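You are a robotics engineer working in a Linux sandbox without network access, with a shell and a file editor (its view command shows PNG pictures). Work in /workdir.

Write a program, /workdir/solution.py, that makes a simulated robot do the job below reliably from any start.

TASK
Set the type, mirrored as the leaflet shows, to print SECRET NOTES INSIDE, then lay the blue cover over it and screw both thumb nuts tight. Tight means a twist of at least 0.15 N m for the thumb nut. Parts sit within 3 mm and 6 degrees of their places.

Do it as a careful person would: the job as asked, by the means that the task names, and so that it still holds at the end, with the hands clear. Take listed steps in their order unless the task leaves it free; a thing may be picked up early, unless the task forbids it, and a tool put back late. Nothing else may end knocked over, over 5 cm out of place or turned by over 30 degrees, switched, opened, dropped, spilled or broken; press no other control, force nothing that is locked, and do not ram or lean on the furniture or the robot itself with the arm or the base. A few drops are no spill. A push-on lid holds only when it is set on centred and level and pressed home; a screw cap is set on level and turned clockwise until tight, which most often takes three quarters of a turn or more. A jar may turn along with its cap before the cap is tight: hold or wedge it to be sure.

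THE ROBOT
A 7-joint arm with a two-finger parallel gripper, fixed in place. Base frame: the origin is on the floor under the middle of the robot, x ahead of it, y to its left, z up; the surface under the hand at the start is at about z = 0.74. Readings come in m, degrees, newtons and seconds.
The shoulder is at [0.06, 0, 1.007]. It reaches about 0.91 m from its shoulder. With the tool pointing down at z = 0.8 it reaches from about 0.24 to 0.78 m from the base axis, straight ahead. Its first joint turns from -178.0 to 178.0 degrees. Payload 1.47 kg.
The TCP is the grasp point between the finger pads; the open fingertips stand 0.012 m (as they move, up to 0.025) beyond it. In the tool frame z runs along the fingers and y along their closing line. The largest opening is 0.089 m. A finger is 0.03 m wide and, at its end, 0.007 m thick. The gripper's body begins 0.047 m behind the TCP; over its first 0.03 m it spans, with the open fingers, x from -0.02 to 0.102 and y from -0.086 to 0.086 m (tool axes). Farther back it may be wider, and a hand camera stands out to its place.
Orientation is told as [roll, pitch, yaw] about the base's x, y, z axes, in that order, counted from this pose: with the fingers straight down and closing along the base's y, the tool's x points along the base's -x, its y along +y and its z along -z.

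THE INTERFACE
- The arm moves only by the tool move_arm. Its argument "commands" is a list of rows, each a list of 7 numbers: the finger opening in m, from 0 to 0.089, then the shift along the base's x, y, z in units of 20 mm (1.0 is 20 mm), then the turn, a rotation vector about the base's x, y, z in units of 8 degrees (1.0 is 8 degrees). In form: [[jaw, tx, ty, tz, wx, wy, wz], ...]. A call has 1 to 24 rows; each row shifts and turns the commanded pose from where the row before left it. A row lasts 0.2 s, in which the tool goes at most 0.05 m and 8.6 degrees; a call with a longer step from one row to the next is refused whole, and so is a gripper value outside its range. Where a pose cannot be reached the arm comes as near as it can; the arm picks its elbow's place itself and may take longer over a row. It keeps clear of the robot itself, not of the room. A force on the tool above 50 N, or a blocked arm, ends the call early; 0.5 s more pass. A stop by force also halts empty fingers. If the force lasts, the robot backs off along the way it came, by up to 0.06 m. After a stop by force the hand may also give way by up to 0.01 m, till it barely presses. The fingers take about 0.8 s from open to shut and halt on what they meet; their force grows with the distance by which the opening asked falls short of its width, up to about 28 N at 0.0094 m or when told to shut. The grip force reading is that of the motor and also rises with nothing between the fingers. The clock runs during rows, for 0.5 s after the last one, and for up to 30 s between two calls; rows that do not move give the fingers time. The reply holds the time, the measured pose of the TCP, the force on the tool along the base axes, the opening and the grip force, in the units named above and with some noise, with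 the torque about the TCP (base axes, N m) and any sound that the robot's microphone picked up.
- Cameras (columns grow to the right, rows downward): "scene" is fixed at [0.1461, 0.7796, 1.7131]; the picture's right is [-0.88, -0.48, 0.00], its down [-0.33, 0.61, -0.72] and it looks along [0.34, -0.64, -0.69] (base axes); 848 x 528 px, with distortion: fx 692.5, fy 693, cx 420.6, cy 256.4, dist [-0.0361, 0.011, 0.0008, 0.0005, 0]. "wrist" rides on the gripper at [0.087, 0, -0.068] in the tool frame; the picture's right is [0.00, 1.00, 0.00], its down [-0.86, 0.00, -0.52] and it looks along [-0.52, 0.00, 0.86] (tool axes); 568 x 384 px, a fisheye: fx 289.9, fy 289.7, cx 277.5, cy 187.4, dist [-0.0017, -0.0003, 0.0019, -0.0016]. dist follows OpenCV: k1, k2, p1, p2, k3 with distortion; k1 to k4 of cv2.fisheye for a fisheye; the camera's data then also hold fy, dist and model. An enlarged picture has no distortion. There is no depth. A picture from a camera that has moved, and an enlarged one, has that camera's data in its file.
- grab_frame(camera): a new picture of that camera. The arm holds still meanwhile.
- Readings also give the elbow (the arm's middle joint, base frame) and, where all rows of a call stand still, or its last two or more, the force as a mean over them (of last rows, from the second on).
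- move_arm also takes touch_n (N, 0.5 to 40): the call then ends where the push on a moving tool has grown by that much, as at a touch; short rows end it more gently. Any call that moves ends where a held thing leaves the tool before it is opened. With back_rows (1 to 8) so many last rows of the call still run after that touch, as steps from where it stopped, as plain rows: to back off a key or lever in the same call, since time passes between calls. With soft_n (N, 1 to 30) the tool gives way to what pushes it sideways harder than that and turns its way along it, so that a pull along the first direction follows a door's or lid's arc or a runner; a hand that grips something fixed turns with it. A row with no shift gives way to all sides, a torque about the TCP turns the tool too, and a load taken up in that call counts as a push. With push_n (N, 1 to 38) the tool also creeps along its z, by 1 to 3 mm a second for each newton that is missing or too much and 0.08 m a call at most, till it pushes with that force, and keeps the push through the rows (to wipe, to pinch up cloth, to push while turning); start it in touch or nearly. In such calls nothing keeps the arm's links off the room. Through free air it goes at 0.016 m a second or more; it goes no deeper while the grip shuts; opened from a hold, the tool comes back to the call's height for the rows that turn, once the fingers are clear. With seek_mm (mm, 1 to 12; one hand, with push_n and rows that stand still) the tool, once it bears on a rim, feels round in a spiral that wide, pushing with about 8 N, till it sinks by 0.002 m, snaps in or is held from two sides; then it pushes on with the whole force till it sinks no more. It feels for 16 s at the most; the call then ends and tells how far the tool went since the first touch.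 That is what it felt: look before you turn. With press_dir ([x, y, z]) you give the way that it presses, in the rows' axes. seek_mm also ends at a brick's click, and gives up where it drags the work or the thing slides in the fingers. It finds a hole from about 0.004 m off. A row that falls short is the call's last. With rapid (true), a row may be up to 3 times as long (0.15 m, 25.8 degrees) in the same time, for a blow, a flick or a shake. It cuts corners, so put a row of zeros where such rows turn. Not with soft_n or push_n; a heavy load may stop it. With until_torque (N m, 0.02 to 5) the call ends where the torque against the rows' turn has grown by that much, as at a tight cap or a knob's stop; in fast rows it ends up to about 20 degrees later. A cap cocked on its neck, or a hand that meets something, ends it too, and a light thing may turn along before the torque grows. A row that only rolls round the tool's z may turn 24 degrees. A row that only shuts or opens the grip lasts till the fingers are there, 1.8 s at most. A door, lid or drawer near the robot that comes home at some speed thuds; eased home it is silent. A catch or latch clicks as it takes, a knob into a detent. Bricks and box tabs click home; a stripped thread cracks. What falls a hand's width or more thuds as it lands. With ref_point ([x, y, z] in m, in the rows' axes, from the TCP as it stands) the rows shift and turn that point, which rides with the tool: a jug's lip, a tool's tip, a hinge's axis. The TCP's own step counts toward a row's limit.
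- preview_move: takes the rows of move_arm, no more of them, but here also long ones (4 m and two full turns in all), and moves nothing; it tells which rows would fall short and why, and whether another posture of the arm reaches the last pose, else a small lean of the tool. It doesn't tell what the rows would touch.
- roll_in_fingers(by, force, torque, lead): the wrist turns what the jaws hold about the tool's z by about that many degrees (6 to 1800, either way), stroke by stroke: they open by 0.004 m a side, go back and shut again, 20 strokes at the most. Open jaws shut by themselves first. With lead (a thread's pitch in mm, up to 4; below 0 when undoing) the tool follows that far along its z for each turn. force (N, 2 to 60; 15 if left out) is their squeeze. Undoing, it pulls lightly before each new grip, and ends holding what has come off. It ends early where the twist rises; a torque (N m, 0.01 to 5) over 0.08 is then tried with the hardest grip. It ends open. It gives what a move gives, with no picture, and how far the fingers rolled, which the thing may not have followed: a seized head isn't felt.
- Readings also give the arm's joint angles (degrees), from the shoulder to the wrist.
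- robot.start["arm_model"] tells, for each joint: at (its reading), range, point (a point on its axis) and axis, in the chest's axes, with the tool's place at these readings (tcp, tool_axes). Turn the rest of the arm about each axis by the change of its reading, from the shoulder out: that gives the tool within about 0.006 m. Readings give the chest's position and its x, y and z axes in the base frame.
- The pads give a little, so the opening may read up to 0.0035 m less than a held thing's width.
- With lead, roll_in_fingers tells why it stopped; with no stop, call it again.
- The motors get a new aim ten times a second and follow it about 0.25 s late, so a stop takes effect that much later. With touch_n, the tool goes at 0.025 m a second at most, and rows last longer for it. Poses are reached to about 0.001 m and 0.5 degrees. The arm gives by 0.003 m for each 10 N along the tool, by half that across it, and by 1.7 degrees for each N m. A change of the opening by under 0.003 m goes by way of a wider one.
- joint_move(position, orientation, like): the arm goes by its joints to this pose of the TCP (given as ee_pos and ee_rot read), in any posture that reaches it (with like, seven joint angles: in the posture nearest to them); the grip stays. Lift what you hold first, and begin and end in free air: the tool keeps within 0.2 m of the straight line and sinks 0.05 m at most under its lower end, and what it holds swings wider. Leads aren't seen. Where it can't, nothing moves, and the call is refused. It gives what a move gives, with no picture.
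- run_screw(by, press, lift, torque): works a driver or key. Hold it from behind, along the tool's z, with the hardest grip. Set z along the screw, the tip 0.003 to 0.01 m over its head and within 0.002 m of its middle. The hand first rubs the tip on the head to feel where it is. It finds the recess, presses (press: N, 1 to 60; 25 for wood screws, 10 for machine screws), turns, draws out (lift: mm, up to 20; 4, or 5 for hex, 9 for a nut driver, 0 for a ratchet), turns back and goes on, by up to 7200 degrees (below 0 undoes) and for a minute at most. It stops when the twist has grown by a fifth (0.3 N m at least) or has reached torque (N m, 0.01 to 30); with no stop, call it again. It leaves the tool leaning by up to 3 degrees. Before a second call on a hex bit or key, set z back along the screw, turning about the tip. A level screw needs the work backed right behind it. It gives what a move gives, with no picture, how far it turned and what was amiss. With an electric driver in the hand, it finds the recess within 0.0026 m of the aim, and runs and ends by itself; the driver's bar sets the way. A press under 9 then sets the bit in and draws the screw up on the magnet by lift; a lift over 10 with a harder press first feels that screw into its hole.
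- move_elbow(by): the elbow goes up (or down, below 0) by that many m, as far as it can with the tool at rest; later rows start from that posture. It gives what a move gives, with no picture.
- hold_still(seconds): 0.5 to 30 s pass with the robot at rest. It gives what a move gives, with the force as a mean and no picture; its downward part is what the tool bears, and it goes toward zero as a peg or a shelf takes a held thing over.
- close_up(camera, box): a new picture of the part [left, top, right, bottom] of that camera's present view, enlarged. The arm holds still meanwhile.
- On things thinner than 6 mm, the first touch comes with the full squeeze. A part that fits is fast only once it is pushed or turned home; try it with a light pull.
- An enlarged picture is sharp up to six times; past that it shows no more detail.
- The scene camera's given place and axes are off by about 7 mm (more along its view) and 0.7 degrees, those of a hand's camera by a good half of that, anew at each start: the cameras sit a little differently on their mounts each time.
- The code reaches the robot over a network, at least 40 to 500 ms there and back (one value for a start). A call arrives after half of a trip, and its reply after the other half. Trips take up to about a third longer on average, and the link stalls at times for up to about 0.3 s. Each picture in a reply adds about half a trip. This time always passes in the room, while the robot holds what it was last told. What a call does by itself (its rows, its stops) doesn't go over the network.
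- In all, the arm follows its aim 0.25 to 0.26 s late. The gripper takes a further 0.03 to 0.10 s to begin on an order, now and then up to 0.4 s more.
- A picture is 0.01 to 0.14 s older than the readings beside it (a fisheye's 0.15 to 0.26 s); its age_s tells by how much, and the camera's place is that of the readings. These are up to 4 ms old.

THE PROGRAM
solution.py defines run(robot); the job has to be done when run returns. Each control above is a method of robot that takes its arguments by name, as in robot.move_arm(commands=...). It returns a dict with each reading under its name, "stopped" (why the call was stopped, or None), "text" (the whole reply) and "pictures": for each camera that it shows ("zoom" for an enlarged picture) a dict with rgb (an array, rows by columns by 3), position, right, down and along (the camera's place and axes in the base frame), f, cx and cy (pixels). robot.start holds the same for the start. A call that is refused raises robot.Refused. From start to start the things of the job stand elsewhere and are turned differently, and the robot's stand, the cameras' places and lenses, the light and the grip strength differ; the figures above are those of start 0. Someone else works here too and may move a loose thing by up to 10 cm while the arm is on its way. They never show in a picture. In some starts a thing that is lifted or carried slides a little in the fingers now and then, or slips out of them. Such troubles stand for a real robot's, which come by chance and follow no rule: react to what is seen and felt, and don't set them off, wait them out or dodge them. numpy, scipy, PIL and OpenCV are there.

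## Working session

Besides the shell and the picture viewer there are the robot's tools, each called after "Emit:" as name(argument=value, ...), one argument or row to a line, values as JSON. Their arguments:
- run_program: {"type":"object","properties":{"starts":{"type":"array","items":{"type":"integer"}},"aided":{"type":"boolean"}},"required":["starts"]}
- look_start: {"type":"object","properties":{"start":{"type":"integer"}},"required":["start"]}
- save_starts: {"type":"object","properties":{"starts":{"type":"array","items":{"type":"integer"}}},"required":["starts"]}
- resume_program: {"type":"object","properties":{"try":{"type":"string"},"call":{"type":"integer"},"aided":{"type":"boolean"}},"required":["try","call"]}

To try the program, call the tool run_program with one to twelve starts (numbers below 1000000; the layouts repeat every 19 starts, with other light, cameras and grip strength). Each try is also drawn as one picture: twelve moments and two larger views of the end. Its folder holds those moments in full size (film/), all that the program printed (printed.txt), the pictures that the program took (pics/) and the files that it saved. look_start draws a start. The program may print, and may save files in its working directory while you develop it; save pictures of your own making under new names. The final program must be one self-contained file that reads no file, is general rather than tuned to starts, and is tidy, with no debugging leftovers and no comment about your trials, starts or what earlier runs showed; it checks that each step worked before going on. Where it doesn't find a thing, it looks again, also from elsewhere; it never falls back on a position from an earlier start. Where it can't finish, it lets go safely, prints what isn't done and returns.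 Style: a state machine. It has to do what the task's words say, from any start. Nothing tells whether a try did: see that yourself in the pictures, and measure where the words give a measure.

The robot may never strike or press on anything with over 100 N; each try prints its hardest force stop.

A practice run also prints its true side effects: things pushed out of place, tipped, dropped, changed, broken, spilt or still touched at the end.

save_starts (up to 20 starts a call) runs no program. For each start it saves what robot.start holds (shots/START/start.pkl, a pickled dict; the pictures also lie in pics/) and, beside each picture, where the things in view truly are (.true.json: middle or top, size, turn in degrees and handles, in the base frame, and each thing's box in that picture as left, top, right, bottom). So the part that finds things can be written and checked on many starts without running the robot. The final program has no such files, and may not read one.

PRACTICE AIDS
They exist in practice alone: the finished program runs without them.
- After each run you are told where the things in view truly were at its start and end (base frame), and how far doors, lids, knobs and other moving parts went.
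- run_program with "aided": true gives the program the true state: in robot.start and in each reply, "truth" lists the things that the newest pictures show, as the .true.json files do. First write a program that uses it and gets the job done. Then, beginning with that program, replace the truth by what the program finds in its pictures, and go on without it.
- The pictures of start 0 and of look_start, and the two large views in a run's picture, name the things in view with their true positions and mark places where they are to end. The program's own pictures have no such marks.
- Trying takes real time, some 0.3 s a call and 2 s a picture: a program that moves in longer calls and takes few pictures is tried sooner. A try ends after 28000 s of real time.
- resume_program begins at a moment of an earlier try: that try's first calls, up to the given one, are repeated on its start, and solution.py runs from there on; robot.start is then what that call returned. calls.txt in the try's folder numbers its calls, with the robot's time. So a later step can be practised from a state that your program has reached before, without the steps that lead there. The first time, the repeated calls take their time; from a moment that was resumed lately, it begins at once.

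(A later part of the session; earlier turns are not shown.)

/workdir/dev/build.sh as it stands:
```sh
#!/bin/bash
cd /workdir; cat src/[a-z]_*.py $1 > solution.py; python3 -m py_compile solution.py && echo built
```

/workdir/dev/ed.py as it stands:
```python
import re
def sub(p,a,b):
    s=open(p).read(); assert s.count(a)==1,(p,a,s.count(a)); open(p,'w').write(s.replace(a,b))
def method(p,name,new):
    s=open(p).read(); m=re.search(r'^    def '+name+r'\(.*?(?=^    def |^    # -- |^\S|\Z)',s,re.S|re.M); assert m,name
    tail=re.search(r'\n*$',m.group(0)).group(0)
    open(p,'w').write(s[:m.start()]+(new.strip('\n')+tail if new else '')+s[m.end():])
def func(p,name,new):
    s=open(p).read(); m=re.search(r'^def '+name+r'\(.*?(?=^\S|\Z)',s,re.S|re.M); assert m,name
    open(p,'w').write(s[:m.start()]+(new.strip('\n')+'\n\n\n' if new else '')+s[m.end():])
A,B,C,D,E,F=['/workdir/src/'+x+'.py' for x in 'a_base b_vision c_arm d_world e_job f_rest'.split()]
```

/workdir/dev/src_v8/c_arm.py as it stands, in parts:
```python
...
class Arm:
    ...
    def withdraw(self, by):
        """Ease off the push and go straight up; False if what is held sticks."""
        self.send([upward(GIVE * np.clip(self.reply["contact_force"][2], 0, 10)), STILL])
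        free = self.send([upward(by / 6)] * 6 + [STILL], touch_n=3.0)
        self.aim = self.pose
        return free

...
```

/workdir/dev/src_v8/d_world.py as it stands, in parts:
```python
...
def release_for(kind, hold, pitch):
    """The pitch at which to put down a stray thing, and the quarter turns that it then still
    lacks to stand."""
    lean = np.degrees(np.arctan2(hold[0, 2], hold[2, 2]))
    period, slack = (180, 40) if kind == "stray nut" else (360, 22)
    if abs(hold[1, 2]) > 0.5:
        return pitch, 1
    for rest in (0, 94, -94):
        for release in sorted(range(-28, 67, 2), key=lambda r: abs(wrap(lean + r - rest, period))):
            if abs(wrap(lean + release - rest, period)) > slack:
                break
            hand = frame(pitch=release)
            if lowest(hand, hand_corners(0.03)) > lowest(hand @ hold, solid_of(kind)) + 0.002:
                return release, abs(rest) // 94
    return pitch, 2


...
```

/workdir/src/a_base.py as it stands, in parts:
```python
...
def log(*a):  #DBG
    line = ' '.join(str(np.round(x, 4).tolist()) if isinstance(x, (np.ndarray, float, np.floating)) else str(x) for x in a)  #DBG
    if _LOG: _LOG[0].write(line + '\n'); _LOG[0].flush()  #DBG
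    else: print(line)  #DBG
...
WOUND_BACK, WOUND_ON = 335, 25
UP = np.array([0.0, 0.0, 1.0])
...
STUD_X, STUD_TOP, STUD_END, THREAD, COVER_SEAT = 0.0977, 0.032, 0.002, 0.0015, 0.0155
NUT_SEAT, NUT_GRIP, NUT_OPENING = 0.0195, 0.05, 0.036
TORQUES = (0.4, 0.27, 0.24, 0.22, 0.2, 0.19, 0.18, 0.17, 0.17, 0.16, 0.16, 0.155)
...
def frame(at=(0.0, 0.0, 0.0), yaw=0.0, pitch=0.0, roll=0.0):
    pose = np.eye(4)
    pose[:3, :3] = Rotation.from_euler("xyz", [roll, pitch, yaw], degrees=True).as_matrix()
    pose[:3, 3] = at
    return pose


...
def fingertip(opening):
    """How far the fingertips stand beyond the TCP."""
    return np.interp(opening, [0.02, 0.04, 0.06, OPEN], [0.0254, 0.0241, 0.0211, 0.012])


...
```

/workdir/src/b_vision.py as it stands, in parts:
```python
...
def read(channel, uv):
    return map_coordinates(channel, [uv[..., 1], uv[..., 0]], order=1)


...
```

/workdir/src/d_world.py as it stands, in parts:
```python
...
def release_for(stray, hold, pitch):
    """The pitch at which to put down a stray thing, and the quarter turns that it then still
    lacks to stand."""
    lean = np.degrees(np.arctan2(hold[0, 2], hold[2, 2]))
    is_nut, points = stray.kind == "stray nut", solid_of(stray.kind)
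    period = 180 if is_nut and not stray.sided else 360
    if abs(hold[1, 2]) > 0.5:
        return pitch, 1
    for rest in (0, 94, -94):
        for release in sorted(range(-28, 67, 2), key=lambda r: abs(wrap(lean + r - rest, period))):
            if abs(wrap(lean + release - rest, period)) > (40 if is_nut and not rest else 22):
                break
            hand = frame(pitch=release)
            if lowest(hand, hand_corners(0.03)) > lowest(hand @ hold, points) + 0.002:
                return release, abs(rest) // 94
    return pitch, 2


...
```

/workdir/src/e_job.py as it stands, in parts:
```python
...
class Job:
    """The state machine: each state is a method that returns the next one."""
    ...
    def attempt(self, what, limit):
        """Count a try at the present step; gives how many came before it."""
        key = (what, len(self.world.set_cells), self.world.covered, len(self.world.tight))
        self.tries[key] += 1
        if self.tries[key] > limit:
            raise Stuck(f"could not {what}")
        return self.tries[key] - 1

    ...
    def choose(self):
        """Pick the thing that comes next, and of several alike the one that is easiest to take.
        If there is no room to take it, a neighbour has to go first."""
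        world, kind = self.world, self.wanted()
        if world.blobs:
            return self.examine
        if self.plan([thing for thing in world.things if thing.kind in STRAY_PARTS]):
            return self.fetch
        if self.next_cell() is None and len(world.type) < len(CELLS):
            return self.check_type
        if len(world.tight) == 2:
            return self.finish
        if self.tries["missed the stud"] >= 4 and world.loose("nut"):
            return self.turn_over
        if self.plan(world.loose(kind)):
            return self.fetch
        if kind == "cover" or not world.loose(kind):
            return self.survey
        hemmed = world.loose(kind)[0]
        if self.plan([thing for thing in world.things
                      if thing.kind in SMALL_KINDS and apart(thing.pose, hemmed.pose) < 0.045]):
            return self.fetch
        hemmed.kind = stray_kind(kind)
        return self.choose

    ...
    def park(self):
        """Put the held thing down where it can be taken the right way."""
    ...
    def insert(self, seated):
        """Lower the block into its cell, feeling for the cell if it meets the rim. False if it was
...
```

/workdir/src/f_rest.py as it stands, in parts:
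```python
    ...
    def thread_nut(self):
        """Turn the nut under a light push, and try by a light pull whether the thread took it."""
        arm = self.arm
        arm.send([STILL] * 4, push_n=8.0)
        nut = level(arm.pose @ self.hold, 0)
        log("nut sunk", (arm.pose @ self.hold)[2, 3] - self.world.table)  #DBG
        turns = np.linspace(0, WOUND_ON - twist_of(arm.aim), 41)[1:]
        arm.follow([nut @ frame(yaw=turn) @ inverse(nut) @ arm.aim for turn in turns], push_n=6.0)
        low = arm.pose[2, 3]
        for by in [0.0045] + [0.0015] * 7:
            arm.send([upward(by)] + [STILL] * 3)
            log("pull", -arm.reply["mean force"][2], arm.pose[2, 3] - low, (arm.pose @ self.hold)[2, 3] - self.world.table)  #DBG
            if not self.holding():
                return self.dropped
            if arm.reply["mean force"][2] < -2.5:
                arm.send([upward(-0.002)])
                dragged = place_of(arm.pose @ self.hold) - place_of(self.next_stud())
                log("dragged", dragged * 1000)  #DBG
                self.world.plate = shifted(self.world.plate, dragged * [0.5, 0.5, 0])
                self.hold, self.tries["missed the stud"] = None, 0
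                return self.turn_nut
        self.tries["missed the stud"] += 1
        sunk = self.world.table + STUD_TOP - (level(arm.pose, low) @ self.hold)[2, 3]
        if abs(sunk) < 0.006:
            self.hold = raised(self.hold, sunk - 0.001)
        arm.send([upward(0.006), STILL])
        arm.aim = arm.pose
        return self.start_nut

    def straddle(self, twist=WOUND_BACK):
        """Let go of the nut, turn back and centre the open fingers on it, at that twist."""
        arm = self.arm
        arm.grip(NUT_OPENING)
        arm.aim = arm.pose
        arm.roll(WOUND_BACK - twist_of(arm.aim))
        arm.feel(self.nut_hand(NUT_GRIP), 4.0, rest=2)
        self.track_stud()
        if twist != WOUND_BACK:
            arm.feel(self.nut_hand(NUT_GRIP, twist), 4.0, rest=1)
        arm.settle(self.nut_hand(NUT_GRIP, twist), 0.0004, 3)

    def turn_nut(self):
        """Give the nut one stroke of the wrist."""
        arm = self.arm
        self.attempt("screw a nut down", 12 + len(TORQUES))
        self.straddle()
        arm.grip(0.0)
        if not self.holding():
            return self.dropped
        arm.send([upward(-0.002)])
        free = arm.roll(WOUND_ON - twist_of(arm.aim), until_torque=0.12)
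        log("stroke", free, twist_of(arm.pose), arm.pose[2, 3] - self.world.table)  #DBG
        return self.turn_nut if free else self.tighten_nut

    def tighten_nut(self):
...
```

Emit:
run_program(
  starts=[79,78,81,73],
)

```text
start 79: the program ran to its end; ended at 1130 s after 677 calls; force stops 0; side effects: none; picture: runs/046_start79/film.png
truly, at the start (base frame, m): type block middle [0.53, 0.241, 0.756], turned -5.0 degrees; type block middle [0.71, -0.163, 0.756], turned 35.0 degrees; type block middle [0.485, 0.348, 0.756], turned -139.0 degrees; type block middle [0.441, -0.095, 0.756], turned 77.0 degrees; type block middle [0.532, -0.136, 0.756], turned -67.0 degrees; type block middle [0.621, 0.231, 0.756], turned 129.0 degrees; type block middle [0.397, 0.047, 0.756], turned -88.0 degrees; type block middle [0.539, -0.199, 0.756], turned 49.0 degrees; type block middle [0.682, 0.313, 0.756], turned -89.0 degrees; type block middle [0.716, -0.064, 0.756], turned -36.0 degrees; type block middle [0.606, -0.209, 0.756], turned -15.0 degrees; type block middle [0.484, 0.259, 0.756], turned -21.0 degrees; type block middle [0.383, 0.092, 0.756], turned 85.0 degrees; type block middle [0.392, 0.185, 0.756], turned 151.0 degrees; type block middle [0.734, 0.271, 0.756], turned 139.0 degrees; type block middle [0.594, 0.419, 0.756], turned -147.0 degrees
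truly, at the end (base frame, m): type block middle [0.556, 0.025, 0.764], turned -90.0 degrees; type block middle [0.519, 0.102, 0.764], turned -90.0 degrees; type block middle [0.556, 0.069, 0.764], turned -90.0 degrees; type block middle [0.556, 0.091, 0.764], turned -90.0 degrees; type block middle [0.556, 0.047, 0.764], turned -90.0 degrees; type block middle [0.556, 0.135, 0.764], turned -90.0 degrees; type block middle [0.519, 0.036, 0.764], turned 90.0 degrees; type block middle [0.519, 0.058, 0.764], turned -90.0 degrees; type block middle [0.519, 0.08, 0.764], turned -90.0 degrees; type block middle [0.556, 0.113, 0.764], turned -90.0 degrees; type block middle [0.482, 0.069, 0.764], turned -90.0 degrees; type block middle [0.482, 0.025, 0.764], turned 90.0 degrees; type block middle [0.482, 0.047, 0.764], turned -90.0 degrees; type block middle [0.519, 0.124, 0.764], turned -90.0 degrees; type block middle [0.482, 0.091, 0.764], turned -90.0 degrees; type block middle [0.482, 0.113, 0.764], turned -90.0 degrees
The type is set, the cover lies on it and both thumb nuts are tight.

start 78: the program ran to its end; ended at 570 s after 360 calls; force stops 0; side effects: none; picture: runs/046_start78/film.png
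truly, at the start (base frame, m): type block middle [0.435, -0.256, 0.756], turned -33.0 degrees; type block middle [0.745, 0.042, 0.756], turned 71.0 degrees; type block middle [0.362, 0.422, 0.756], turned -45.0 degrees; type block middle [0.383, 0.039, 0.756], turned 155.0 degrees; type block middle [0.744, -0.01, 0.756], turned -126.0 degrees; type block middle [0.51, 0.283, 0.756], turned -49.0 degrees; type block middle [0.718, -0.11, 0.756], turned -131.0 degrees; type block middle [0.689, -0.21, 0.756], turned 9.0 degrees; type block middle [0.405, 0.181, 0.756], turned 130.0 degrees; type block middle [0.382, 0.278, 0.756], turned 163.0 degrees; type block middle [0.548, -0.091, 0.756], turned 88.0 degrees; type block middle [0.591, 0.236, 0.756], turned -61.0 degrees; type block middle [0.353, 0.088, 0.756], turned 165.0 degrees; type block middle [0.631, 0.439, 0.756], turned -58.0 degrees; type block middle [0.733, 0.25, 0.756], turned -171.0 degrees; type block middle [0.356, 0.215, 0.756], turned -3.0 degrees
truly, at the end (base frame, m): type block middle [0.435, -0.256, 0.756], turned -33.0 degrees; type block middle [0.745, 0.042, 0.756], turned 71.0 degrees; type block middle [0.362, 0.422, 0.756], turned -45.0 degrees; type block middle [0.383, 0.039, 0.756], turned 155.0 degrees; type block middle [0.744, -0.01, 0.756], turned -126.0 degrees; type block middle [0.51, 0.283, 0.756], turned -49.0 degrees; type block middle [0.718, -0.11, 0.756], turned -131.0 degrees; type block middle [0.689, -0.21, 0.756], turned 9.0 degrees; type block middle [0.405, 0.181, 0.756], turned 130.0 degrees; type block middle [0.382, 0.278, 0.756], turned 163.0 degrees; type block middle [0.549, -0.083, 0.756], turned 63.0 degrees; type block middle [0.591, 0.236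, 0.756], turned -61.0 degrees; type block middle [0.353, 0.088, 0.756], turned 165.0 degrees; type block middle [0.631, 0.439, 0.756], turned -58.0 degrees; type block middle [0.733, 0.25, 0.756], turned -171.0 degrees; type block middle [0.356, 0.215, 0.756], turned -3.0 degrees
The type is set, the cover lies on it and both thumb nuts are tight.

start 81: the program ran to its end; ended at 917 s after 544 calls; force stops 0; side effects: none; picture: runs/046_start81/film.png
truly, at the start (base frame, m): type block middle [0.553, -0.228, 0.756], turned -62.0 degrees; type block middle [0.542, -0.317, 0.756], turned 148.0 degrees; type block middle [0.662, 0.287, 0.756], turned 176.0 degrees; type block middle [0.474, -0.19, 0.756], turned -160.0 degrees; type block middle [0.49, -0.356, 0.756], turned -19.0 degrees; type block middle [0.418, -0.052, 0.756], turned -164.0 degrees; type block middle [0.64, -0.305, 0.756], turned 48.0 degrees; type block middle [0.317, -0.012, 0.756], turned -153.0 degrees; type block middle [0.424, 0.171, 0.756], turned 121.0 degrees; type block middle [0.574, 0.152, 0.756], turned 117.0 degrees; type block middle [0.324, -0.111, 0.756], turned -81.0 degrees; type block middle [0.74, -0.177, 0.756], turned 98.0 degrees; type block middle [0.318, -0.184, 0.756], turned -177.0 degrees; type block middle [0.417, 0.018, 0.756], turned -57.0 degrees; type block middle [0.492, 0.197, 0.756], turned -13.0 degrees; type block middle [0.683, 0.212, 0.756], turned 42.0 degrees
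truly, at the end (base frame, m): type block middle [0.553, -0.228, 0.756], turned -62.0 degrees; type block middle [0.542, -0.317, 0.756], turned 148.0 degrees; type block middle [0.662, 0.287, 0.756], turned 176.0 degrees; type block middle [0.474, -0.19, 0.756], turned -160.0 degrees; type block middle [0.49, -0.356, 0.756], turned -19.0 degrees; type block middle [0.418, -0.052, 0.756], turned -164.0 degrees; type block middle [0.64, -0.305, 0.756], turned 48.0 degrees; type block middle [0.317, -0.012, 0.756], turned -153.0 degrees; type block middle [0.424, 0.171, 0.756], turned 121.0 degrees; type block middle [0.574, 0.152, 0.756], turned 117.0 degrees; type block middle [0.324, -0.111, 0.756], turned -81.0 degrees; type block middle [0.74, -0.177, 0.756], turned 98.0 degrees; type block middle [0.318, -0.184, 0.756], turned -177.0 degrees; type block middle [0.417, 0.018, 0.756], turned -57.0 degrees; type block middle [0.492, 0.197, 0.756], turned -13.0 degrees; type block middle [0.683, 0.212, 0.756], turned 42.0 degrees
The type is set, the cover lies on it and both thumb nuts are tight.

start 73: the program ran to its end; ended at 1095 s after 622 calls; force stops 0; side effects: none; picture: runs/046_start73/film.png
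truly, at the start (base frame, m): type block middle [0.448, -0.03, 0.756], turned 33.0 degrees; type block middle [0.612, -0.224, 0.756], turned 149.0 degrees; type block middle [0.782, 0.191, 0.756], turned -178.0 degrees; type block middle [0.417, -0.162, 0.756], turned 69.0 degrees; type block middle [0.405, -0.1, 0.756], turned 125.0 degrees; type block middle [0.561, 0.214, 0.756], turned -142.0 degrees; type block middle [0.575, -0.331, 0.756], turned -179.0 degrees; type block middle [0.399, -0.335, 0.756], turned -20.0 degrees; type block middle [0.672, 0.163, 0.756], turned -94.0 degrees; type block middle [0.457, 0.184, 0.756], turned -136.0 degrees; type block middle [0.452, -0.377, 0.756], turned 120.0 degrees; type block middle [0.483, 0.129, 0.756], turned 61.0 degrees; type block middle [0.629, -0.354, 0.756], turned -88.0 degrees; type block middle [0.86, 0.164, 0.756], turned -72.0 degrees; type block middle [0.651, 0.31, 0.756], turned -8.0 degrees; type block middle [0.752, 0.072, 0.756], turned 96.0 degrees
truly, at the end (base frame, m): type block middle [0.448, -0.03, 0.756], turned 33.0 degrees; type block middle [0.612, -0.224, 0.756], turned 149.0 degrees; type block middle [0.782, 0.191, 0.756], turned -178.0 degrees; type block middle [0.417, -0.162, 0.756], turned 69.0 degrees; type block middle [0.405, -0.1, 0.756], turned 125.0 degrees; type block middle [0.561, 0.214, 0.756], turned -142.0 degrees; type block middle [0.575, -0.331, 0.756], turned -179.0 degrees; type block middle [0.399, -0.335, 0.756], turned -20.0 degrees; type block middle [0.672, 0.163, 0.756], turned -94.0 degrees; type block middle [0.457, 0.184, 0.756], turned -136.0 degrees; type block middle [0.452, -0.377, 0.756], turned 120.0 degrees; type block middle [0.483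, 0.129, 0.756], turned 61.0 degrees; type block middle [0.629, -0.354, 0.756], turned -88.0 degrees; type block middle [0.86, 0.164, 0.756], turned -72.0 degrees; type block middle [0.651, 0.31, 0.756], turned -8.0 degrees; type block middle [0.752, 0.072, 0.756], turned 96.0 degrees
The type is set, the cover lies on it and both thumb nuts are tight.
```

```bash
cd /workdir && cat > dev/nuts.py <<'E'
import sys,re
for r in sys.argv[1:]:
    t=open(f'runs/{r}/log.txt').read(); t=t[t.index('STATE check_cover'):]
    ev=[]
    for l in t.split('\n'):
        w=l.split()
        if l.startswith('DROPPED'): ev.append('DROP')
        elif l.startswith('STATE') and w[1] in ('turn_over','examine','survey','put_back','regain_nut'): ev.append('\n  TURN_OVER' if w[1]=='turn_over' else w[1])
        elif l.startswith('STATE take'): ev.append('\n    take '+('stray' if 'stray' in l else 'flat'))
        elif l.startswith('grasp '): ev.append('p%.0f/%s'%(float(w[5]),w[7]))
        elif l.startswith('parking'): ev.append('park(lean %.0f)'%float(w[-1]))
        elif l.startswith('SIDED'): ev.append(l[:75])
        elif l.startswith('nut sunk'): ev.append('sunk '+l[9:])
        elif l.startswith('nut seeks'): ev.append('seek')
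        elif l.startswith('dragged'): ev.append('THREADED')
    print('==',r,' '.join(ev))
E
python3 dev/nuts.py 046_start{79,78,81,73}
```

```text
== 046_start79 
    take flat p-0/None sunk 0.0287 THREADED 
    take flat p-0/None sunk 0.0283 THREADED
== 046_start78 
    take flat p-0/None 
  TURN_OVER 
    take stray p-0/66 park(lean 114) 
    take flat p-0/None put_back DROP examine examine 
    take flat p-0/None seek sunk 0.0284 THREADED 
    take flat p-0/None seek sunk 0.0275 THREADED
== 046_start81 
    take flat p-0/None 
  TURN_OVER 
    take stray p-0/66 park(lean 114) examine examine SIDED [0.3856, -0.9225, -0.016] [0.3687, -0.8358, -0.4067] 0.0054 examine examine 
    take stray p-15/60 park(lean 16) 
    take flat p-0/None seek sunk 0.019 sunk 0.0298 put_back park(lean 0) examine examine examine 
    take flat p-0/None seek sunk 0.0212 seek sunk 0.0197 put_back park(lean 1) examine 
  TURN_OVER 
    take stray p-0/66 park(lean 114) examine SIDED [0.5702, 0.8213, -0.0209] [0.462, 0.7881, -0.4067] 0.0076 examine 
    take stray p-15/60 park(lean 16) 
    take flat p-0/None seek sunk 0.0273 THREADED 
    take flat p-0/None seek sunk 0.0278 THREADED
== 046_start73 
    take flat p-0/None 
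  TURN_OVER 
    take stray p-0/66 park(lean 114) examine examine SIDED [0.3877, -0.9214, -0.0269] [0.4085, -0.8171, -0.4067] 0.0074 
    take stray p-15/60 park(lean 17) 
    take flat p-0/None seek sunk 0.0262 THREADED 
    take flat p-0/None seek sunk 0.02 sunk 0.0299 put_back park(lean 0) examine examine 
    take flat p-0/None seek sunk 0.0184 sunk 0.029 put_back park(lean 0) 
  TURN_OVER 
    take stray p-0/66 park(lean 114) examine SIDED [0.3932, -0.9193, -0.0192] [0.4085, -0.8171, -0.4067] 0.0079 
    take stray p-15/60 park(lean 16) 
    take flat p-0/None sunk 0.0285 THREADED
```

```bash
cd /workdir && for s in 73 81 78; do echo == $s; sed -n '/STATE check_cover/,$p' runs/046_start$s/log.txt | grep "STATE take\|^parking\|turn_over\|nut touches\|nut seeks\|nut sunk\|^dragged\|DROPPED\|check_cover\|held nut" | cut -c1-100; done
```

```text
== 73
STATE check_cover 139 ('cover', [0.6993, -0.0863, 0.7523], -90)
STATE take 153 ('cover', [0.5689, -0.07, 0.7569], -90)
STATE check_cover 182 ('cover', [0.5689, -0.07, 0.7569], -90)
STATE turn_over 188 ('cover', [0.5689, -0.07, 0.7569], -90)
STATE take 195 ('stray nut', [0.6398, 0.0993, 0.7525], 0)
parking [0.5925, 0.2849, 0.7704] 88.4153 66.0 114.0
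STATE take 283 ('stray nut', [0.5998, 0.282, 0.7537], -67)
parking [0.5944, 0.2812, 0.7681] 88.8098 60.0 16.5413
STATE take 314 ('nut', [0.5316, -0.2663, 0.7405], 0)
held nut [-0.3589, 0.0, -0.0006] [0.206, 0.0, -27.155] 0.7727
nut touches [-0.7977, -0.1533, -2.9116]
nut seeks [2.0023, 1.7467, -8.8116]
nut sunk 0.0262
dragged [2.0954, 0.8837, 24.8883]
STATE take 739 ('nut', [0.6013, 0.2699, 0.7405], 0)
held nut [-0.2179, 0.0, -0.0008] [-0.6084, 0.0, -26.6704] 0.8409
nut touches [0.4615, 0.0324, -2.668]
nut seeks [-1.8385, 2.2324, -14.668]
nut sunk 0.02
held nut [1.4387, 0.0, 0.005] [-0.8262, 0.0, -26.6711] 0.8864
nut touches [0.4961, -0.6762, -5.0074]
nut sunk 0.0299
parking [0.5706, 0.1051, 0.7673] 180.0 -0.1 0.3
STATE take 944 ('nut', [0.5721, 0.1059, 0.7405], 0)
held nut [-0.0757, 0.0, 0.0] [0.8322, 0.0, -26.9998] 0.8636
nut touches [-0.1576, 0.423, -3.8067]
nut seeks [-2.3576, 0.423, -16.6067]
nut sunk 0.0184
held nut [1.3533, 0.0, -0.0] [0.7565, 0.0, -26.9998] 0.9318
nut touches [-0.3719, -0.1255, -5.1168]
nut sunk 0.029
parking [0.572, 0.1054, 0.7653] 180.0 0.2 0.2
STATE turn_over 1153 ('nut', [0.57, 0.105, 0.7409], -168)
STATE take 1158 ('stray nut', [0.5712, 0.1048, 0.7525], 0)
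parking [0.5925, 0.2849, 0.7704] 88.4153 66.0 114.0
STATE take 1213 ('stray nut', [0.5945, 0.2822, 0.7533], 113)
parking [0.5944, 0.2813, 0.768] 88.8058 60.0 16.1028
STATE take 1238 ('nut', [0.5999, 0.2708, 0.7405], 0)
held nut [-0.0377, -0.0, 0.0002] [-0.0066, 0.0, -26.9078] 0.8636
nut touches [-0.3188, 0.3418, -6.2983]
nut sunk 0.0285
dragged [-0.3401, 0.4676, 27.2022]
== 81
STATE check_cover 134 ('cover', [0.6629, -0.0151, 0.7525], -90)
STATE take 147 ('cover', [0.5198, -0.0198, 0.7566], -90)
STATE check_cover 180 ('cover', [0.5198, -0.0198, 0.7566], -90)
STATE turn_over 185 ('cover', [0.5198, -0.0198, 0.7566], -90)
STATE take 190 ('stray nut', [0.4779, 0.1401, 0.7523], 0)
parking [0.5633, 0.2403, 0.7702] 88.2837 66.0 114.0
STATE take 272 ('stray nut', [0.5697, 0.2351, 0.7536], 113)
parking [0.5649, 0.2365, 0.7678] 88.7048 60.0 15.9195
STATE take 302 ('nut', [0.5704, 0.2261, 0.7403], 0)
held nut [-0.0872, -0.0, -0.0005] [-0.0591, 0.0, -26.9224] 0.7045
nut touches [0.2645, 0.8058, -3.0775]
nut seeks [-1.3355, 0.2058, -15.9775]
nut sunk 0.019
held nut [1.9473, -0.0, 0.0102] [-0.1463, -0.0, -26.9229] 0.814
nut touches [-0.2955, 0.4175, -4.9869]
nut sunk 0.0298
parking [0.4066, -0.1205, 0.7662] 180.0 0.3 0.0
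STATE take 546 ('nut', [0.4067, -0.1199, 0.7403], 0)
held nut [-0.3353, 0.0, -0.0] [0.2437, 0.0, -27.1312] 0.7045
nut touches [-0.152, 0.3806, -2.8488]
nut seeks [1.048, 0.5806, -13.7488]
nut sunk 0.0212
held nut [1.3397, 0.0, 0.0] [-0.0916, 0.0, -27.1312] 0.7955
nut touches [0.025, 0.4184, -4.2871]
nut seeks [1.925, 0.1184, -15.4871]
nut sunk 0.0197
parking [0.6315, -0.1353, 0.7676] 180.0 -0.7 0.7
STATE turn_over 785 ('nut', [0.6299, -0.135, 0.7405], 167)
STATE take 792 ('stray nut', [0.6292, -0.1346, 0.7523], 0)
parking [0.4866, -0.2694, 0.7702] 271.8972 66.0 114.0
STATE take 856 ('stray nut', [0.4851, -0.2625, 0.7531], -125)
parking [0.4886, -0.2658, 0.7678] 271.4288 60.0 16.1953
STATE take 883 ('nut', [0.4946, -0.2564, 0.7403], 0)
held nut [-0.7482, -0.0, -0.0013] [0.23, 0.0, -27.1728] 0.7209
nut touches [-0.4406, 0.0909, -3.1903]
nut seeks [-0.8406, -1.8091, -7.5903]
nut sunk 0.0273
dragged [-0.7605, -0.7975, 26.0207]
STATE take 1141 ('nut', [0.7569, 0.129, 0.7403], 0)
held nut [0.0405, -0.0, 0.0001] [-0.2551, 0.0, -27.4017] 0.9318
nut touches [0.3469, -0.3518, -3.104]
nut seeks [-2.3531, 0.6482, -7.204]
nut sunk 0.0278
dragged [-1.7025, 0.2856, 26.3963]
== 78
STATE check_cover 137 ('cover', [0.6617, 0.0804, 0.7531], -90)
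STATE take 152 ('cover', [0.5202, 0.0813, 0.7569], -90)
STATE check_cover 178 ('cover', [0.5202, 0.0813, 0.7569], -90)
STATE turn_over 184 ('cover', [0.5202, 0.0813, 0.7569], -90)
STATE take 189 ('stray nut', [0.5921, 0.2951, 0.7528], 0)
parking [0.5612, 0.3292, 0.7707] 88.4039 66.0 114.0
STATE take 227 ('nut', [0.5446, -0.1446, 0.7408], 0)
DROPPED nut
STATE take 260 ('nut', [0.5399, -0.1085, 0.7408], 0)
held nut [-0.6669, -0.0, 0.0] [0.4508, 0.0, -26.645] 0.6818
nut touches [1.1652, 0.2689, -2.6438]
nut seeks [-3.2348, 0.8689, -6.6438]
nut sunk 0.0284
dragged [-3.7713, -0.5955, 27.0578]
STATE take 574 ('nut', [0.5758, 0.308, 0.7408], 0)
held nut [-0.0151, -0.0, 0.0] [0.3198, 0.0, -27.5674] 0.8864
nut touches [-0.2188, 0.4958, -3.9948]
nut seeks [-4.7188, -2.5042, -7.4948]
nut sunk 0.0275
dragged [-4.3589, -2.7849, 26.6136]
```

```bash
cd /workdir && grep -H "^cover on" runs/04[2346]*/log.txt | sed 's/runs.//;s/.log.txt//' | cut -c1-100; for s in 73 81; do grep -h "nut sunk\|^pull" runs/046_start$s/log.txt | awk '/^pull/{printf " %s",$2; next} {printf "\n%s:",$3}'; done; echo; grep -n "STATE\|stopped" runs/046_start78/log.txt | sed -n '/turn_over/,/start_nut 2[6-9]/p' | sed 's/ q \[[^]]*\]//' | cut -c1-200 | head -40
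```

```text
042_start39:cover on [0.2611, -0.3506, 1.5725] -0.0849 0.1488 0.6486
042_start46:cover on [-0.8714, -0.322, 3.6548] -0.0377 3.1126 0.5642
042_start46:cover on [-0.7348, -0.1733, 3.6442] -0.0513 3.5477 0.6014
042_start46:cover on [0.8974, 0.0074, 1.4716] -0.0359 0.7735 0.5473
042_start51:cover on [-1.6382, -0.9452, 4.2446] -0.0083 2.3576 0.6655
042_start51:cover on [0.6268, -0.9217, 1.8675] 0.1044 1.1983 0.598
042_start54:cover on [0.6037, 0.3399, 0.4829] 0.1626 0.7303 0.598
042_start61:cover on [-0.3807, -0.1506, 1.5289] 0.0481 1.1398 0.5845
042_start65:cover on [0.3899, 0.4477, 1.5536] -0.1253 0.203 0.5439
043_start39:cover on [0.4781, 0.0334, 1.5158] -0.1927 0.974 0.8358
043_start54:cover on [-0.1248, 0.0649, 1.5217] 0.2453 0.6849 0.9315
043_start61:cover on [0.0607, -0.3651, 1.8246] 0.4215 0.7219 0.9034
043_start65:cover on [0.3258, -0.3222, 1.7588] -0.0052 0.5432 0.9392
043_start68:cover on [-0.6039, 0.2155, 1.5612] -0.1579 0.562 0.8725
043_start69:cover on [-0.4848, 0.0765, 1.6065] -0.3906 0.7577 0.8462
044_start39:cover on [0.8881, -0.0184, 1.4985] -0.1355 0.878 0.8897
044_start54:cover on [0.2547, 0.5674, 1.2805] -0.0497 0.6514 0.9073
044_start61:cover on [0.6417, 0.3668, 1.345] 0.2083 0.821 0.8859
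044_start70:cover on [-0.046, 0.0209, 1.7591] 0.0163 0.4566 0.863
044_start71:cover on [-0.5616, -0.031, 1.6082] 0.2555 0.6318 0.8966
044_start72:cover on [0.0867, -0.0657, 1.9356] 0.2255 1.2805 0.8851
046_start73:cover on [-1.5489, -0.606, 4.4348] 0.0866 2.7126 0.6014
046_start73:cover on [0.4658, 0.1094, 2.0366] 0.128 1.0261 0.5338
046_start78:cover on [-1.5053, 0.5274, 3.8787] 0.1301 4.0395 0.6284
046_start78:cover on [-0.4001, -0.292, 1.6493] 0.157 1.0964 0.6351
046_start79:cover on [0.7743, -0.4538, 1.5934] -0.098 0.9304 0.9055
046_start81:cover on [0.7874, -0.4316, 3.1644] 0.1606 2.4441 0.6689
046_start81:cover on [-0.7848, -0.1115, 1.1843] 0.1896 0.5926 0.6655

0.0262: 2.44 5.48
0.02: 0.99 0.55 0.3 0.27 0.37 0.54 0.36 0.51
0.0299: 0.79 1.22 1.64 1.48 1.64 1.5 1.52 0.59
0.0184: 0.54 1.3 0.54 0.48 0.56 0.81 0.3 0.54
0.029: 0.56 0.37 0.6 0.13 0.21 0.01 0.16 0.41
0.0285: 4.66
0.019: 2.18 1.43 1.5 1.17 1.39 1.42 1.85 0.16
0.0298: 0.42 0.37 0.35 0.24 0.66 0.61 0.63 0.47
0.0212: 1.2 0.64 0.69 0.53 0.48 0.44 0.19 0.39
0.0197: 0.91 0.44 0.49 0.69 0.71 0.47 0.31 0.43
0.0273: 3.03
0.0278: 4.58
155:STATE turn_over 184 ('cover', [0.5202, 0.0813, 0.7569], -90)
156:STATE choose 184 ('cover', [0.5202, 0.0813, 0.7569], -90)
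157:STATE fetch 184 ('stray nut', [0.5921, 0.2951, 0.7528], 0)
160:STATE take 189 ('stray nut', [0.5921, 0.2951, 0.7528], 0)
166:STATE park 193 ('stray nut', [0.5921, 0.2951, 0.7528], 0)
171:   #98 t 169.0 [0.5598, 0.3309, 0.7706] [-0.7, 65.7, 121.0] e [0.0, 0.0, 0.0] F [0.3, 0.4, 0.3] Tz -0.02 w 0.0265 stopped in row 6: the force on the tool changed by as much as was asked; the comma
177:STATE choose 221 ('stray nut', [0.5671, 0.3197, 0.7581], 122)
178:STATE fetch 221 ('nut', [0.5441, -0.1446, 0.7408], 0)
182:STATE take 227 ('nut', [0.5446, -0.1446, 0.7408], 0)
188:STATE start_nut 231 ('nut', [0.5446, -0.1446, 0.7408], 0)
189:   #109 t 187.6 [0.5403, -0.1221, 0.8371] [0.3, 0.2, -155.6] e [0.0, 0.0, 0.0] F [0.5, -0.2, -0.1] Tz 0.0 w 0.0 stopped in row 7: the held thing left the tool; the commanded pose is now the measur
190:STATE put_back 233 ('nut', [0.5446, -0.1446, 0.7408], 0)
191:STATE dropped 233 ('nut', [0.5446, -0.1446, 0.7408], 0)
194:STATE look_around 235 ('nut', [0.5403, -0.1221, 0.8371], -156)
208:STATE choose 249 ('nut', [0.5403, -0.1221, 0.8371], -156)
209:STATE examine 249 ('nut', [0.5403, -0.1221, 0.8371], -156)
210:STATE choose 249 ('nut', [0.5403, -0.1221, 0.8371], -156)
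211:STATE examine 249 ('nut', [0.5403, -0.1221, 0.8371], -156)
212:STATE choose 249 ('nut', [0.5403, -0.1221, 0.8371], -156)
213:STATE fetch 249 ('nut', [0.5391, -0.1071, 0.7408], 0)
219:STATE take 260 ('nut', [0.5399, -0.1085, 0.7408], 0)
226:STATE start_nut 267 ('nut', [0.5399, -0.1085, 0.7408], 0)
```

```bash
cd /workdir && python3 - <<'E'
import sys; sys.path.insert(0,'dev')
from ed import *
sub(D,'''    for rest in (0, 94, -94):
''','''    for rest, slack in zip((0, 94, -94), (40, 10, 10) if is_nut else (22, 22, 22)):
''')
sub(D,'> (40 if is_nut and not rest else 22):','> slack:')
sub(A,'NUT_SEAT, NUT_GRIP, NUT_OPENING = 0.0195, 0.05, 0.036','NUT_SEAT, NUT_GRIP, NUT_OPENING, NUT_MISSES = 0.0195, 0.05, 0.036, 4')
sub(E,'self.tries["missed the stud"] >= 4','self.tries["missed the stud"] >= NUT_MISSES')
sub(F,'''        turns = np.linspace(0, WOUND_ON''','''        if (arm.pose @ self.hold)[2, 3] < self.world.table + NUT_SEAT + 0.003:
            return self.lift_nut
        turns = np.linspace(0, WOUND_ON''')
sub(F,'''    def straddle(self''','''    def lift_nut(self):
        """Lift off a nut that slides down its stud or only spins: it lies the wrong way up."""
        self.hold = None
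        if not self.arm.withdraw(0.02):
            return self.turn_nut
        self.hold = frame(-fingertip(self.width) * UP)
        self.tries["missed the stud"] = NUT_MISSES
        return self.put_back

    def straddle(self''')
sub(F,'''        self.attempt("screw a nut down", 12 + len(TORQUES))
''','')
sub(F,'''        return self.turn_nut if free else self.tighten_nut
''','''        if not free:
            return self.tighten_nut
        return self.lift_nut if self.attempt("screw a nut down", 36) % 10 == 9 else self.turn_nut
''')
E
cat > dev/x16.py <<'E'

# dev: skip the type and turn the first nut over on purpose; on some starts pretend that it threaded
_run=run
def run(robot):
    Job.next_cell=lambda self:None
    def check_type(self):
        self.world.type={i:None for i in range(17)}; return self.choose
    Job.check_type=check_type
    Job.read_type=lambda self,view:self.tries.update({"missed the stud":4})
    Job.track_type=lambda self,view:not self.world.covered
    Job.missing=lambda self:Counter(["nut"]*(2-len(self.world.tight))+["cover"]*(not self.world.covered))-Counter(t.kind for t in self.world.things)
    fake=[round(robot.start['ee_pos'][1]*1e4)%3==0]
    lift=Job.lift_nut
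    def lift_nut(self):
        if fake[0]:
            fake[0]=False; log("FAKE"); self.hold=None; return self.turn_nut
        return lift(self)
    Job.lift_nut=lift_nut
    return _run(robot)
E
sed -i "s/'put_back','regain_nut')/'put_back','regain_nut','lift_nut')/; s/        elif l.startswith('dragged')/        elif l.startswith('FAKE'): ev.append('FAKE')\n        elif l.startswith('stroke'): ev.append('.')\n        elif l.startswith('tight '): ev.append(w[1][0])\n&/" dev/nuts.py; sh dev/build.sh dev/x16.py
```

```text
built
```

Emit:
run_program(
  starts=[79,78,74,75,76,82],
)

```text
start 79: the program ran to its end; ended at 863 s after 522 calls; force stops 0; side effects: none; picture: runs/047_start79/film.png
truly, at the start (base frame, m): type block middle [0.53, 0.241, 0.756], turned -5.0 degrees; type block middle [0.71, -0.163, 0.756], turned 35.0 degrees; type block middle [0.485, 0.348, 0.756], turned -139.0 degrees; type block middle [0.441, -0.095, 0.756], turned 77.0 degrees; type block middle [0.532, -0.136, 0.756], turned -67.0 degrees; type block middle [0.621, 0.231, 0.756], turned 129.0 degrees; type block middle [0.397, 0.047, 0.756], turned -88.0 degrees; type block middle [0.539, -0.199, 0.756], turned 49.0 degrees; type block middle [0.682, 0.313, 0.756], turned -89.0 degrees; type block middle [0.716, -0.064, 0.756], turned -36.0 degrees; type block middle [0.606, -0.209, 0.756], turned -15.0 degrees; type block middle [0.484, 0.259, 0.756], turned -21.0 degrees; type block middle [0.383, 0.092, 0.756], turned 85.0 degrees; type block middle [0.392, 0.185, 0.756], turned 151.0 degrees; type block middle [0.734, 0.271, 0.756], turned 139.0 degrees; type block middle [0.594, 0.419, 0.756], turned -147.0 degrees
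truly, at the end (base frame, m): type block middle [0.53, 0.241, 0.756], turned -5.0 degrees; type block middle [0.71, -0.163, 0.756], turned 35.0 degrees; type block middle [0.485, 0.348, 0.756], turned -139.0 degrees; type block middle [0.441, -0.095, 0.756], turned 77.0 degrees; type block middle [0.532, -0.136, 0.756], turned -67.0 degrees; type block middle [0.621, 0.231, 0.756], turned 129.0 degrees; type block middle [0.397, 0.047, 0.756], turned -88.0 degrees; type block middle [0.539, -0.199, 0.756], turned 49.0 degrees; type block middle [0.682, 0.313, 0.756], turned -89.0 degrees; type block middle [0.716, -0.064, 0.756], turned -36.0 degrees; type block middle [0.606, -0.209, 0.756], turned -15.0 degrees; type block middle [0.484, 0.259, 0.756], turned -21.0 degrees; type block middle [0.383, 0.092, 0.756], turned 85.0 degrees; type block middle [0.392, 0.185, 0.756], turned 151.0 degrees; type block middle [0.734, 0.271, 0.756], turned 139.0 degrees; type block middle [0.594, 0.419, 0.756], turned -147.0 degrees
The type is set, the cover lies on it and both thumb nuts are tight.

start 78: the program ran to its end; ended at 887 s after 571 calls; force stops 0; side effects: none; picture: runs/047_start78/film.png
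truly, at the start (base frame, m): type block middle [0.435, -0.256, 0.756], turned -33.0 degrees; type block middle [0.745, 0.042, 0.756], turned 71.0 degrees; type block middle [0.362, 0.422, 0.756], turned -45.0 degrees; type block middle [0.383, 0.039, 0.756], turned 155.0 degrees; type block middle [0.744, -0.01, 0.756], turned -126.0 degrees; type block middle [0.51, 0.283, 0.756], turned -49.0 degrees; type block middle [0.718, -0.11, 0.756], turned -131.0 degrees; type block middle [0.689, -0.21, 0.756], turned 9.0 degrees; type block middle [0.405, 0.181, 0.756], turned 130.0 degrees; type block middle [0.382, 0.278, 0.756], turned 163.0 degrees; type block middle [0.548, -0.091, 0.756], turned 88.0 degrees; type block middle [0.591, 0.236, 0.756], turned -61.0 degrees; type block middle [0.353, 0.088, 0.756], turned 165.0 degrees; type block middle [0.631, 0.439, 0.756], turned -58.0 degrees; type block middle [0.733, 0.25, 0.756], turned -171.0 degrees; type block middle [0.356, 0.215, 0.756], turned -3.0 degrees
truly, at the end (base frame, m): type block middle [0.435, -0.256, 0.756], turned -33.0 degrees; type block middle [0.745, 0.042, 0.756], turned 71.0 degrees; type block middle [0.362, 0.422, 0.756], turned -45.0 degrees; type block middle [0.383, 0.039, 0.756], turned 155.0 degrees; type block middle [0.744, -0.01, 0.756], turned -126.0 degrees; type block middle [0.51, 0.283, 0.756], turned -49.0 degrees; type block middle [0.718, -0.11, 0.756], turned -131.0 degrees; type block middle [0.689, -0.21, 0.756], turned 9.0 degrees; type block middle [0.405, 0.181, 0.756], turned 130.0 degrees; type block middle [0.382, 0.278, 0.756], turned 163.0 degrees; type block middle [0.548, -0.091, 0.756], turned 88.0 degrees; type block middle [0.591, 0.236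, 0.756], turned -61.0 degrees; type block middle [0.353, 0.088, 0.756], turned 165.0 degrees; type block middle [0.631, 0.439, 0.756], turned -58.0 degrees; type block middle [0.733, 0.25, 0.756], turned -171.0 degrees; type block middle [0.356, 0.215, 0.756], turned -3.0 degrees
The type is set, the cover lies on it and both thumb nuts are tight.

start 74: the program ran to its end; ended at 1090 s after 731 calls; force stops 0; side effects: none; picture: runs/047_start74/film.png
truly, at the start (base frame, m): type block middle [0.612, -0.203, 0.756], turned -10.0 degrees; type block middle [0.602, -0.136, 0.756], turned 39.0 degrees; type block middle [0.586, 0.258, 0.756], turned 82.0 degrees; type block middle [0.792, -0.142, 0.756], turned 120.0 degrees; type block middle [0.621, -0.289, 0.756], turned 105.0 degrees; type block middle [0.826, 0.341, 0.756], turned -36.0 degrees; type block middle [0.458, 0.008, 0.756], turned 26.0 degrees; type block middle [0.701, -0.135, 0.756], turned -68.0 degrees; type block middle [0.389, 0.328, 0.756], turned 42.0 degrees; type block middle [0.689, 0.354, 0.756], turned -79.0 degrees; type block middle [0.561, -0.217, 0.756], turned 164.0 degrees; type block middle [0.707, 0.298, 0.756], turned 1.0 degrees; type block middle [0.474, -0.201, 0.756], turned -105.0 degrees; type block middle [0.626, 0.291, 0.756], turned -14.0 degrees; type block middle [0.459, 0.225, 0.756], turned 110.0 degrees; type block middle [0.519, 0.386, 0.756], turned 159.0 degrees
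truly, at the end (base frame, m): type block middle [0.612, -0.203, 0.756], turned -10.0 degrees; type block middle [0.602, -0.136, 0.756], turned 39.0 degrees; type block middle [0.586, 0.258, 0.756], turned 82.0 degrees; type block middle [0.792, -0.142, 0.756], turned 120.0 degrees; type block middle [0.621, -0.289, 0.756], turned 105.0 degrees; type block middle [0.826, 0.341, 0.756], turned -36.0 degrees; type block middle [0.458, 0.008, 0.756], turned 26.0 degrees; type block middle [0.701, -0.135, 0.756], turned -68.0 degrees; type block middle [0.389, 0.328, 0.756], turned 42.0 degrees; type block middle [0.689, 0.354, 0.756], turned -79.0 degrees; type block middle [0.561, -0.217, 0.756], turned 164.0 degrees; type block middle [0.707, 0.298, 0.756], turned 1.0 degrees; type block middle [0.474, -0.201, 0.756], turned -105.0 degrees; type block middle [0.626, 0.291, 0.756], turned -14.0 degrees; type block middle [0.459, 0.225, 0.756], turned 110.0 degrees; type block middle [0.519, 0.386, 0.756], turned 159.0 degrees
The type is set, the cover lies on it and both thumb nuts are tight.

start 75: the program ran to its end; ended at 1356 s after 801 calls; force stops 0; side effects: none; picture: runs/047_start75/film.png
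truly, at the start (base frame, m): type block middle [0.693, -0.199, 0.756], turned 158.0 degrees; type block middle [0.535, -0.242, 0.756], turned 41.0 degrees; type block middle [0.579, 0.396, 0.756], turned 113.0 degrees; type block middle [0.435, -0.015, 0.756], turned 101.0 degrees; type block middle [0.813, -0.083, 0.756], turned -18.0 degrees; type block middle [0.747, 0.182, 0.756], turned -131.0 degrees; type block middle [0.427, -0.257, 0.756], turned -117.0 degrees; type block middle [0.618, -0.26, 0.756], turned 159.0 degrees; type block middle [0.42, 0.399, 0.756], turned 76.0 degrees; type block middle [0.646, 0.374, 0.756], turned 27.0 degrees; type block middle [0.464, -0.158, 0.756], turned 96.0 degrees; type block middle [0.616, 0.24, 0.756], turned 41.0 degrees; type block middle [0.767, -0.122, 0.756], turned -90.0 degrees; type block middle [0.672, 0.315, 0.756], turned 89.0 degrees; type block middle [0.753, 0.365, 0.756], turned -89.0 degrees; type block middle [0.414, 0.251, 0.756], turned -103.0 degrees
truly, at the end (base frame, m): type block middle [0.693, -0.199, 0.756], turned 158.0 degrees; type block middle [0.535, -0.242, 0.756], turned 41.0 degrees; type block middle [0.579, 0.396, 0.756], turned 113.0 degrees; type block middle [0.435, -0.015, 0.756], turned 101.0 degrees; type block middle [0.813, -0.083, 0.756], turned -18.0 degrees; type block middle [0.747, 0.182, 0.756], turned -131.0 degrees; type block middle [0.427, -0.257, 0.756], turned -117.0 degrees; type block middle [0.618, -0.26, 0.756], turned 159.0 degrees; type block middle [0.42, 0.399, 0.756], turned 76.0 degrees; type block middle [0.646, 0.374, 0.756], turned 27.0 degrees; type block middle [0.464, -0.158, 0.756], turned 96.0 degrees; type block middle [0.616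, 0.24, 0.756], turned 41.0 degrees; type block middle [0.767, -0.122, 0.756], turned -90.0 degrees; type block middle [0.672, 0.315, 0.756], turned 89.0 degrees; type block middle [0.753, 0.365, 0.756], turned -89.0 degrees; type block middle [0.414, 0.251, 0.756], turned -103.0 degrees
The type is set, the cover lies on it and both thumb nuts are tight.

start 76: the program ran to its end; ended at 407 s after 245 calls; force stops 0; side effects: none; picture: runs/047_start76/film.png
truly, at the start (base frame, m): type block middle [0.598, -0.277, 0.756], turned 78.0 degrees; type block middle [0.784, -0.298, 0.756], turned -27.0 degrees; type block middle [0.314, 0.116, 0.756], turned 59.0 degrees; type block middle [0.737, -0.199, 0.756], turned 88.0 degrees; type block middle [0.56, -0.201, 0.756], turned -162.0 degrees; type block middle [0.53, 0.168, 0.756], turned -27.0 degrees; type block middle [0.59, -0.415, 0.756], turned 105.0 degrees; type block middle [0.634, -0.183, 0.756], turned 121.0 degrees; type block middle [0.651, 0.155, 0.756], turned -9.0 degrees; type block middle [0.681, 0.26, 0.756], turned -79.0 degrees; type block middle [0.517, -0.287, 0.756], turned -123.0 degrees; type block middle [0.596, 0.161, 0.756], turned 16.0 degrees; type block middle [0.631, -0.326, 0.756], turned 61.0 degrees; type block middle [0.596, 0.338, 0.756], turned -25.0 degrees; type block middle [0.418, -0.056, 0.756], turned -143.0 degrees; type block middle [0.479, 0.176, 0.756], turned -101.0 degrees
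truly, at the end (base frame, m): type block middle [0.598, -0.277, 0.756], turned 78.0 degrees; type block middle [0.784, -0.298, 0.756], turned -27.0 degrees; type block middle [0.314, 0.116, 0.756], turned 59.0 degrees; type block middle [0.737, -0.199, 0.756], turned 88.0 degrees; type block middle [0.56, -0.201, 0.756], turned -162.0 degrees; type block middle [0.53, 0.168, 0.756], turned -27.0 degrees; type block middle [0.59, -0.415, 0.756], turned 105.0 degrees; type block middle [0.634, -0.183, 0.756], turned 121.0 degrees; type block middle [0.651, 0.155, 0.756], turned -9.0 degrees; type block middle [0.681, 0.26, 0.756], turned -79.0 degrees; type block middle [0.517, -0.287, 0.756], turned -123.0 degrees; type block middle [0.596, 0.161, 0.756], turned 16.0 degrees; type block middle [0.631, -0.326, 0.756], turned 61.0 degrees; type block middle [0.596, 0.338, 0.756], turned -25.0 degrees; type block middle [0.418, -0.056, 0.756], turned -143.0 degrees; type block middle [0.479, 0.176, 0.756], turned -101.0 degrees
Stopped: could not find and reach all that is needed. Not done: setting 17 of the blocks, laying the cover, tightening 2 of the thumb nuts.

start 82: the program ran to its end; ended at 790 s after 487 calls; force stops 0; side effects: none; picture: runs/047_start82/film.png
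truly, at the start (base frame, m): type block middle [0.415, -0.115, 0.756], turned -106.0 degrees; type block middle [0.356, -0.138, 0.756], turned 117.0 degrees; type block middle [0.479, 0.192, 0.756], turned -133.0 degrees; type block middle [0.583, -0.428, 0.756], turned 123.0 degrees; type block middle [0.653, -0.456, 0.756], turned -167.0 degrees; type block middle [0.538, 0.073, 0.756], turned 44.0 degrees; type block middle [0.429, -0.43, 0.756], turned -61.0 degrees; type block middle [0.747, -0.278, 0.756], turned 106.0 degrees; type block middle [0.667, 0.191, 0.756], turned 80.0 degrees; type block middle [0.492, 0.042, 0.756], turned -142.0 degrees; type block middle [0.441, -0.338, 0.756], turned 2.0 degrees; type block middle [0.367, 0.082, 0.756], turned 84.0 degrees; type block middle [0.581, -0.363, 0.756], turned -14.0 degrees; type block middle [0.626, 0.112, 0.756], turned -51.0 degrees; type block middle [0.399, 0.259, 0.756], turned 90.0 degrees; type block middle [0.426, -0.159, 0.756], turned 111.0 degrees
truly, at the end (base frame, m): type block middle [0.415, -0.115, 0.756], turned -106.0 degrees; type block middle [0.356, -0.138, 0.756], turned 117.0 degrees; type block middle [0.479, 0.192, 0.756], turned -133.0 degrees; type block middle [0.584, -0.428, 0.756], turned 123.0 degrees; type block middle [0.653, -0.456, 0.756], turned -167.0 degrees; type block middle [0.538, 0.073, 0.756], turned 44.0 degrees; type block middle [0.429, -0.43, 0.756], turned -61.0 degrees; type block middle [0.747, -0.278, 0.756], turned 106.0 degrees; type block middle [0.667, 0.191, 0.756], turned 80.0 degrees; type block middle [0.492, 0.042, 0.756], turned -142.0 degrees; type block middle [0.441, -0.338, 0.756], turned 2.0 degrees; type block middle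 [0.367, 0.082, 0.756], turned 84.0 degrees; type block middle [0.581, -0.363, 0.756], turned -14.0 degrees; type block middle [0.626, 0.112, 0.756], turned -51.0 degrees; type block middle [0.399, 0.259, 0.756], turned 90.0 degrees; type block middle [0.426, -0.159, 0.756], turned 111.0 degrees
The type is set, the cover lies on it and both thumb nuts are tight.
```

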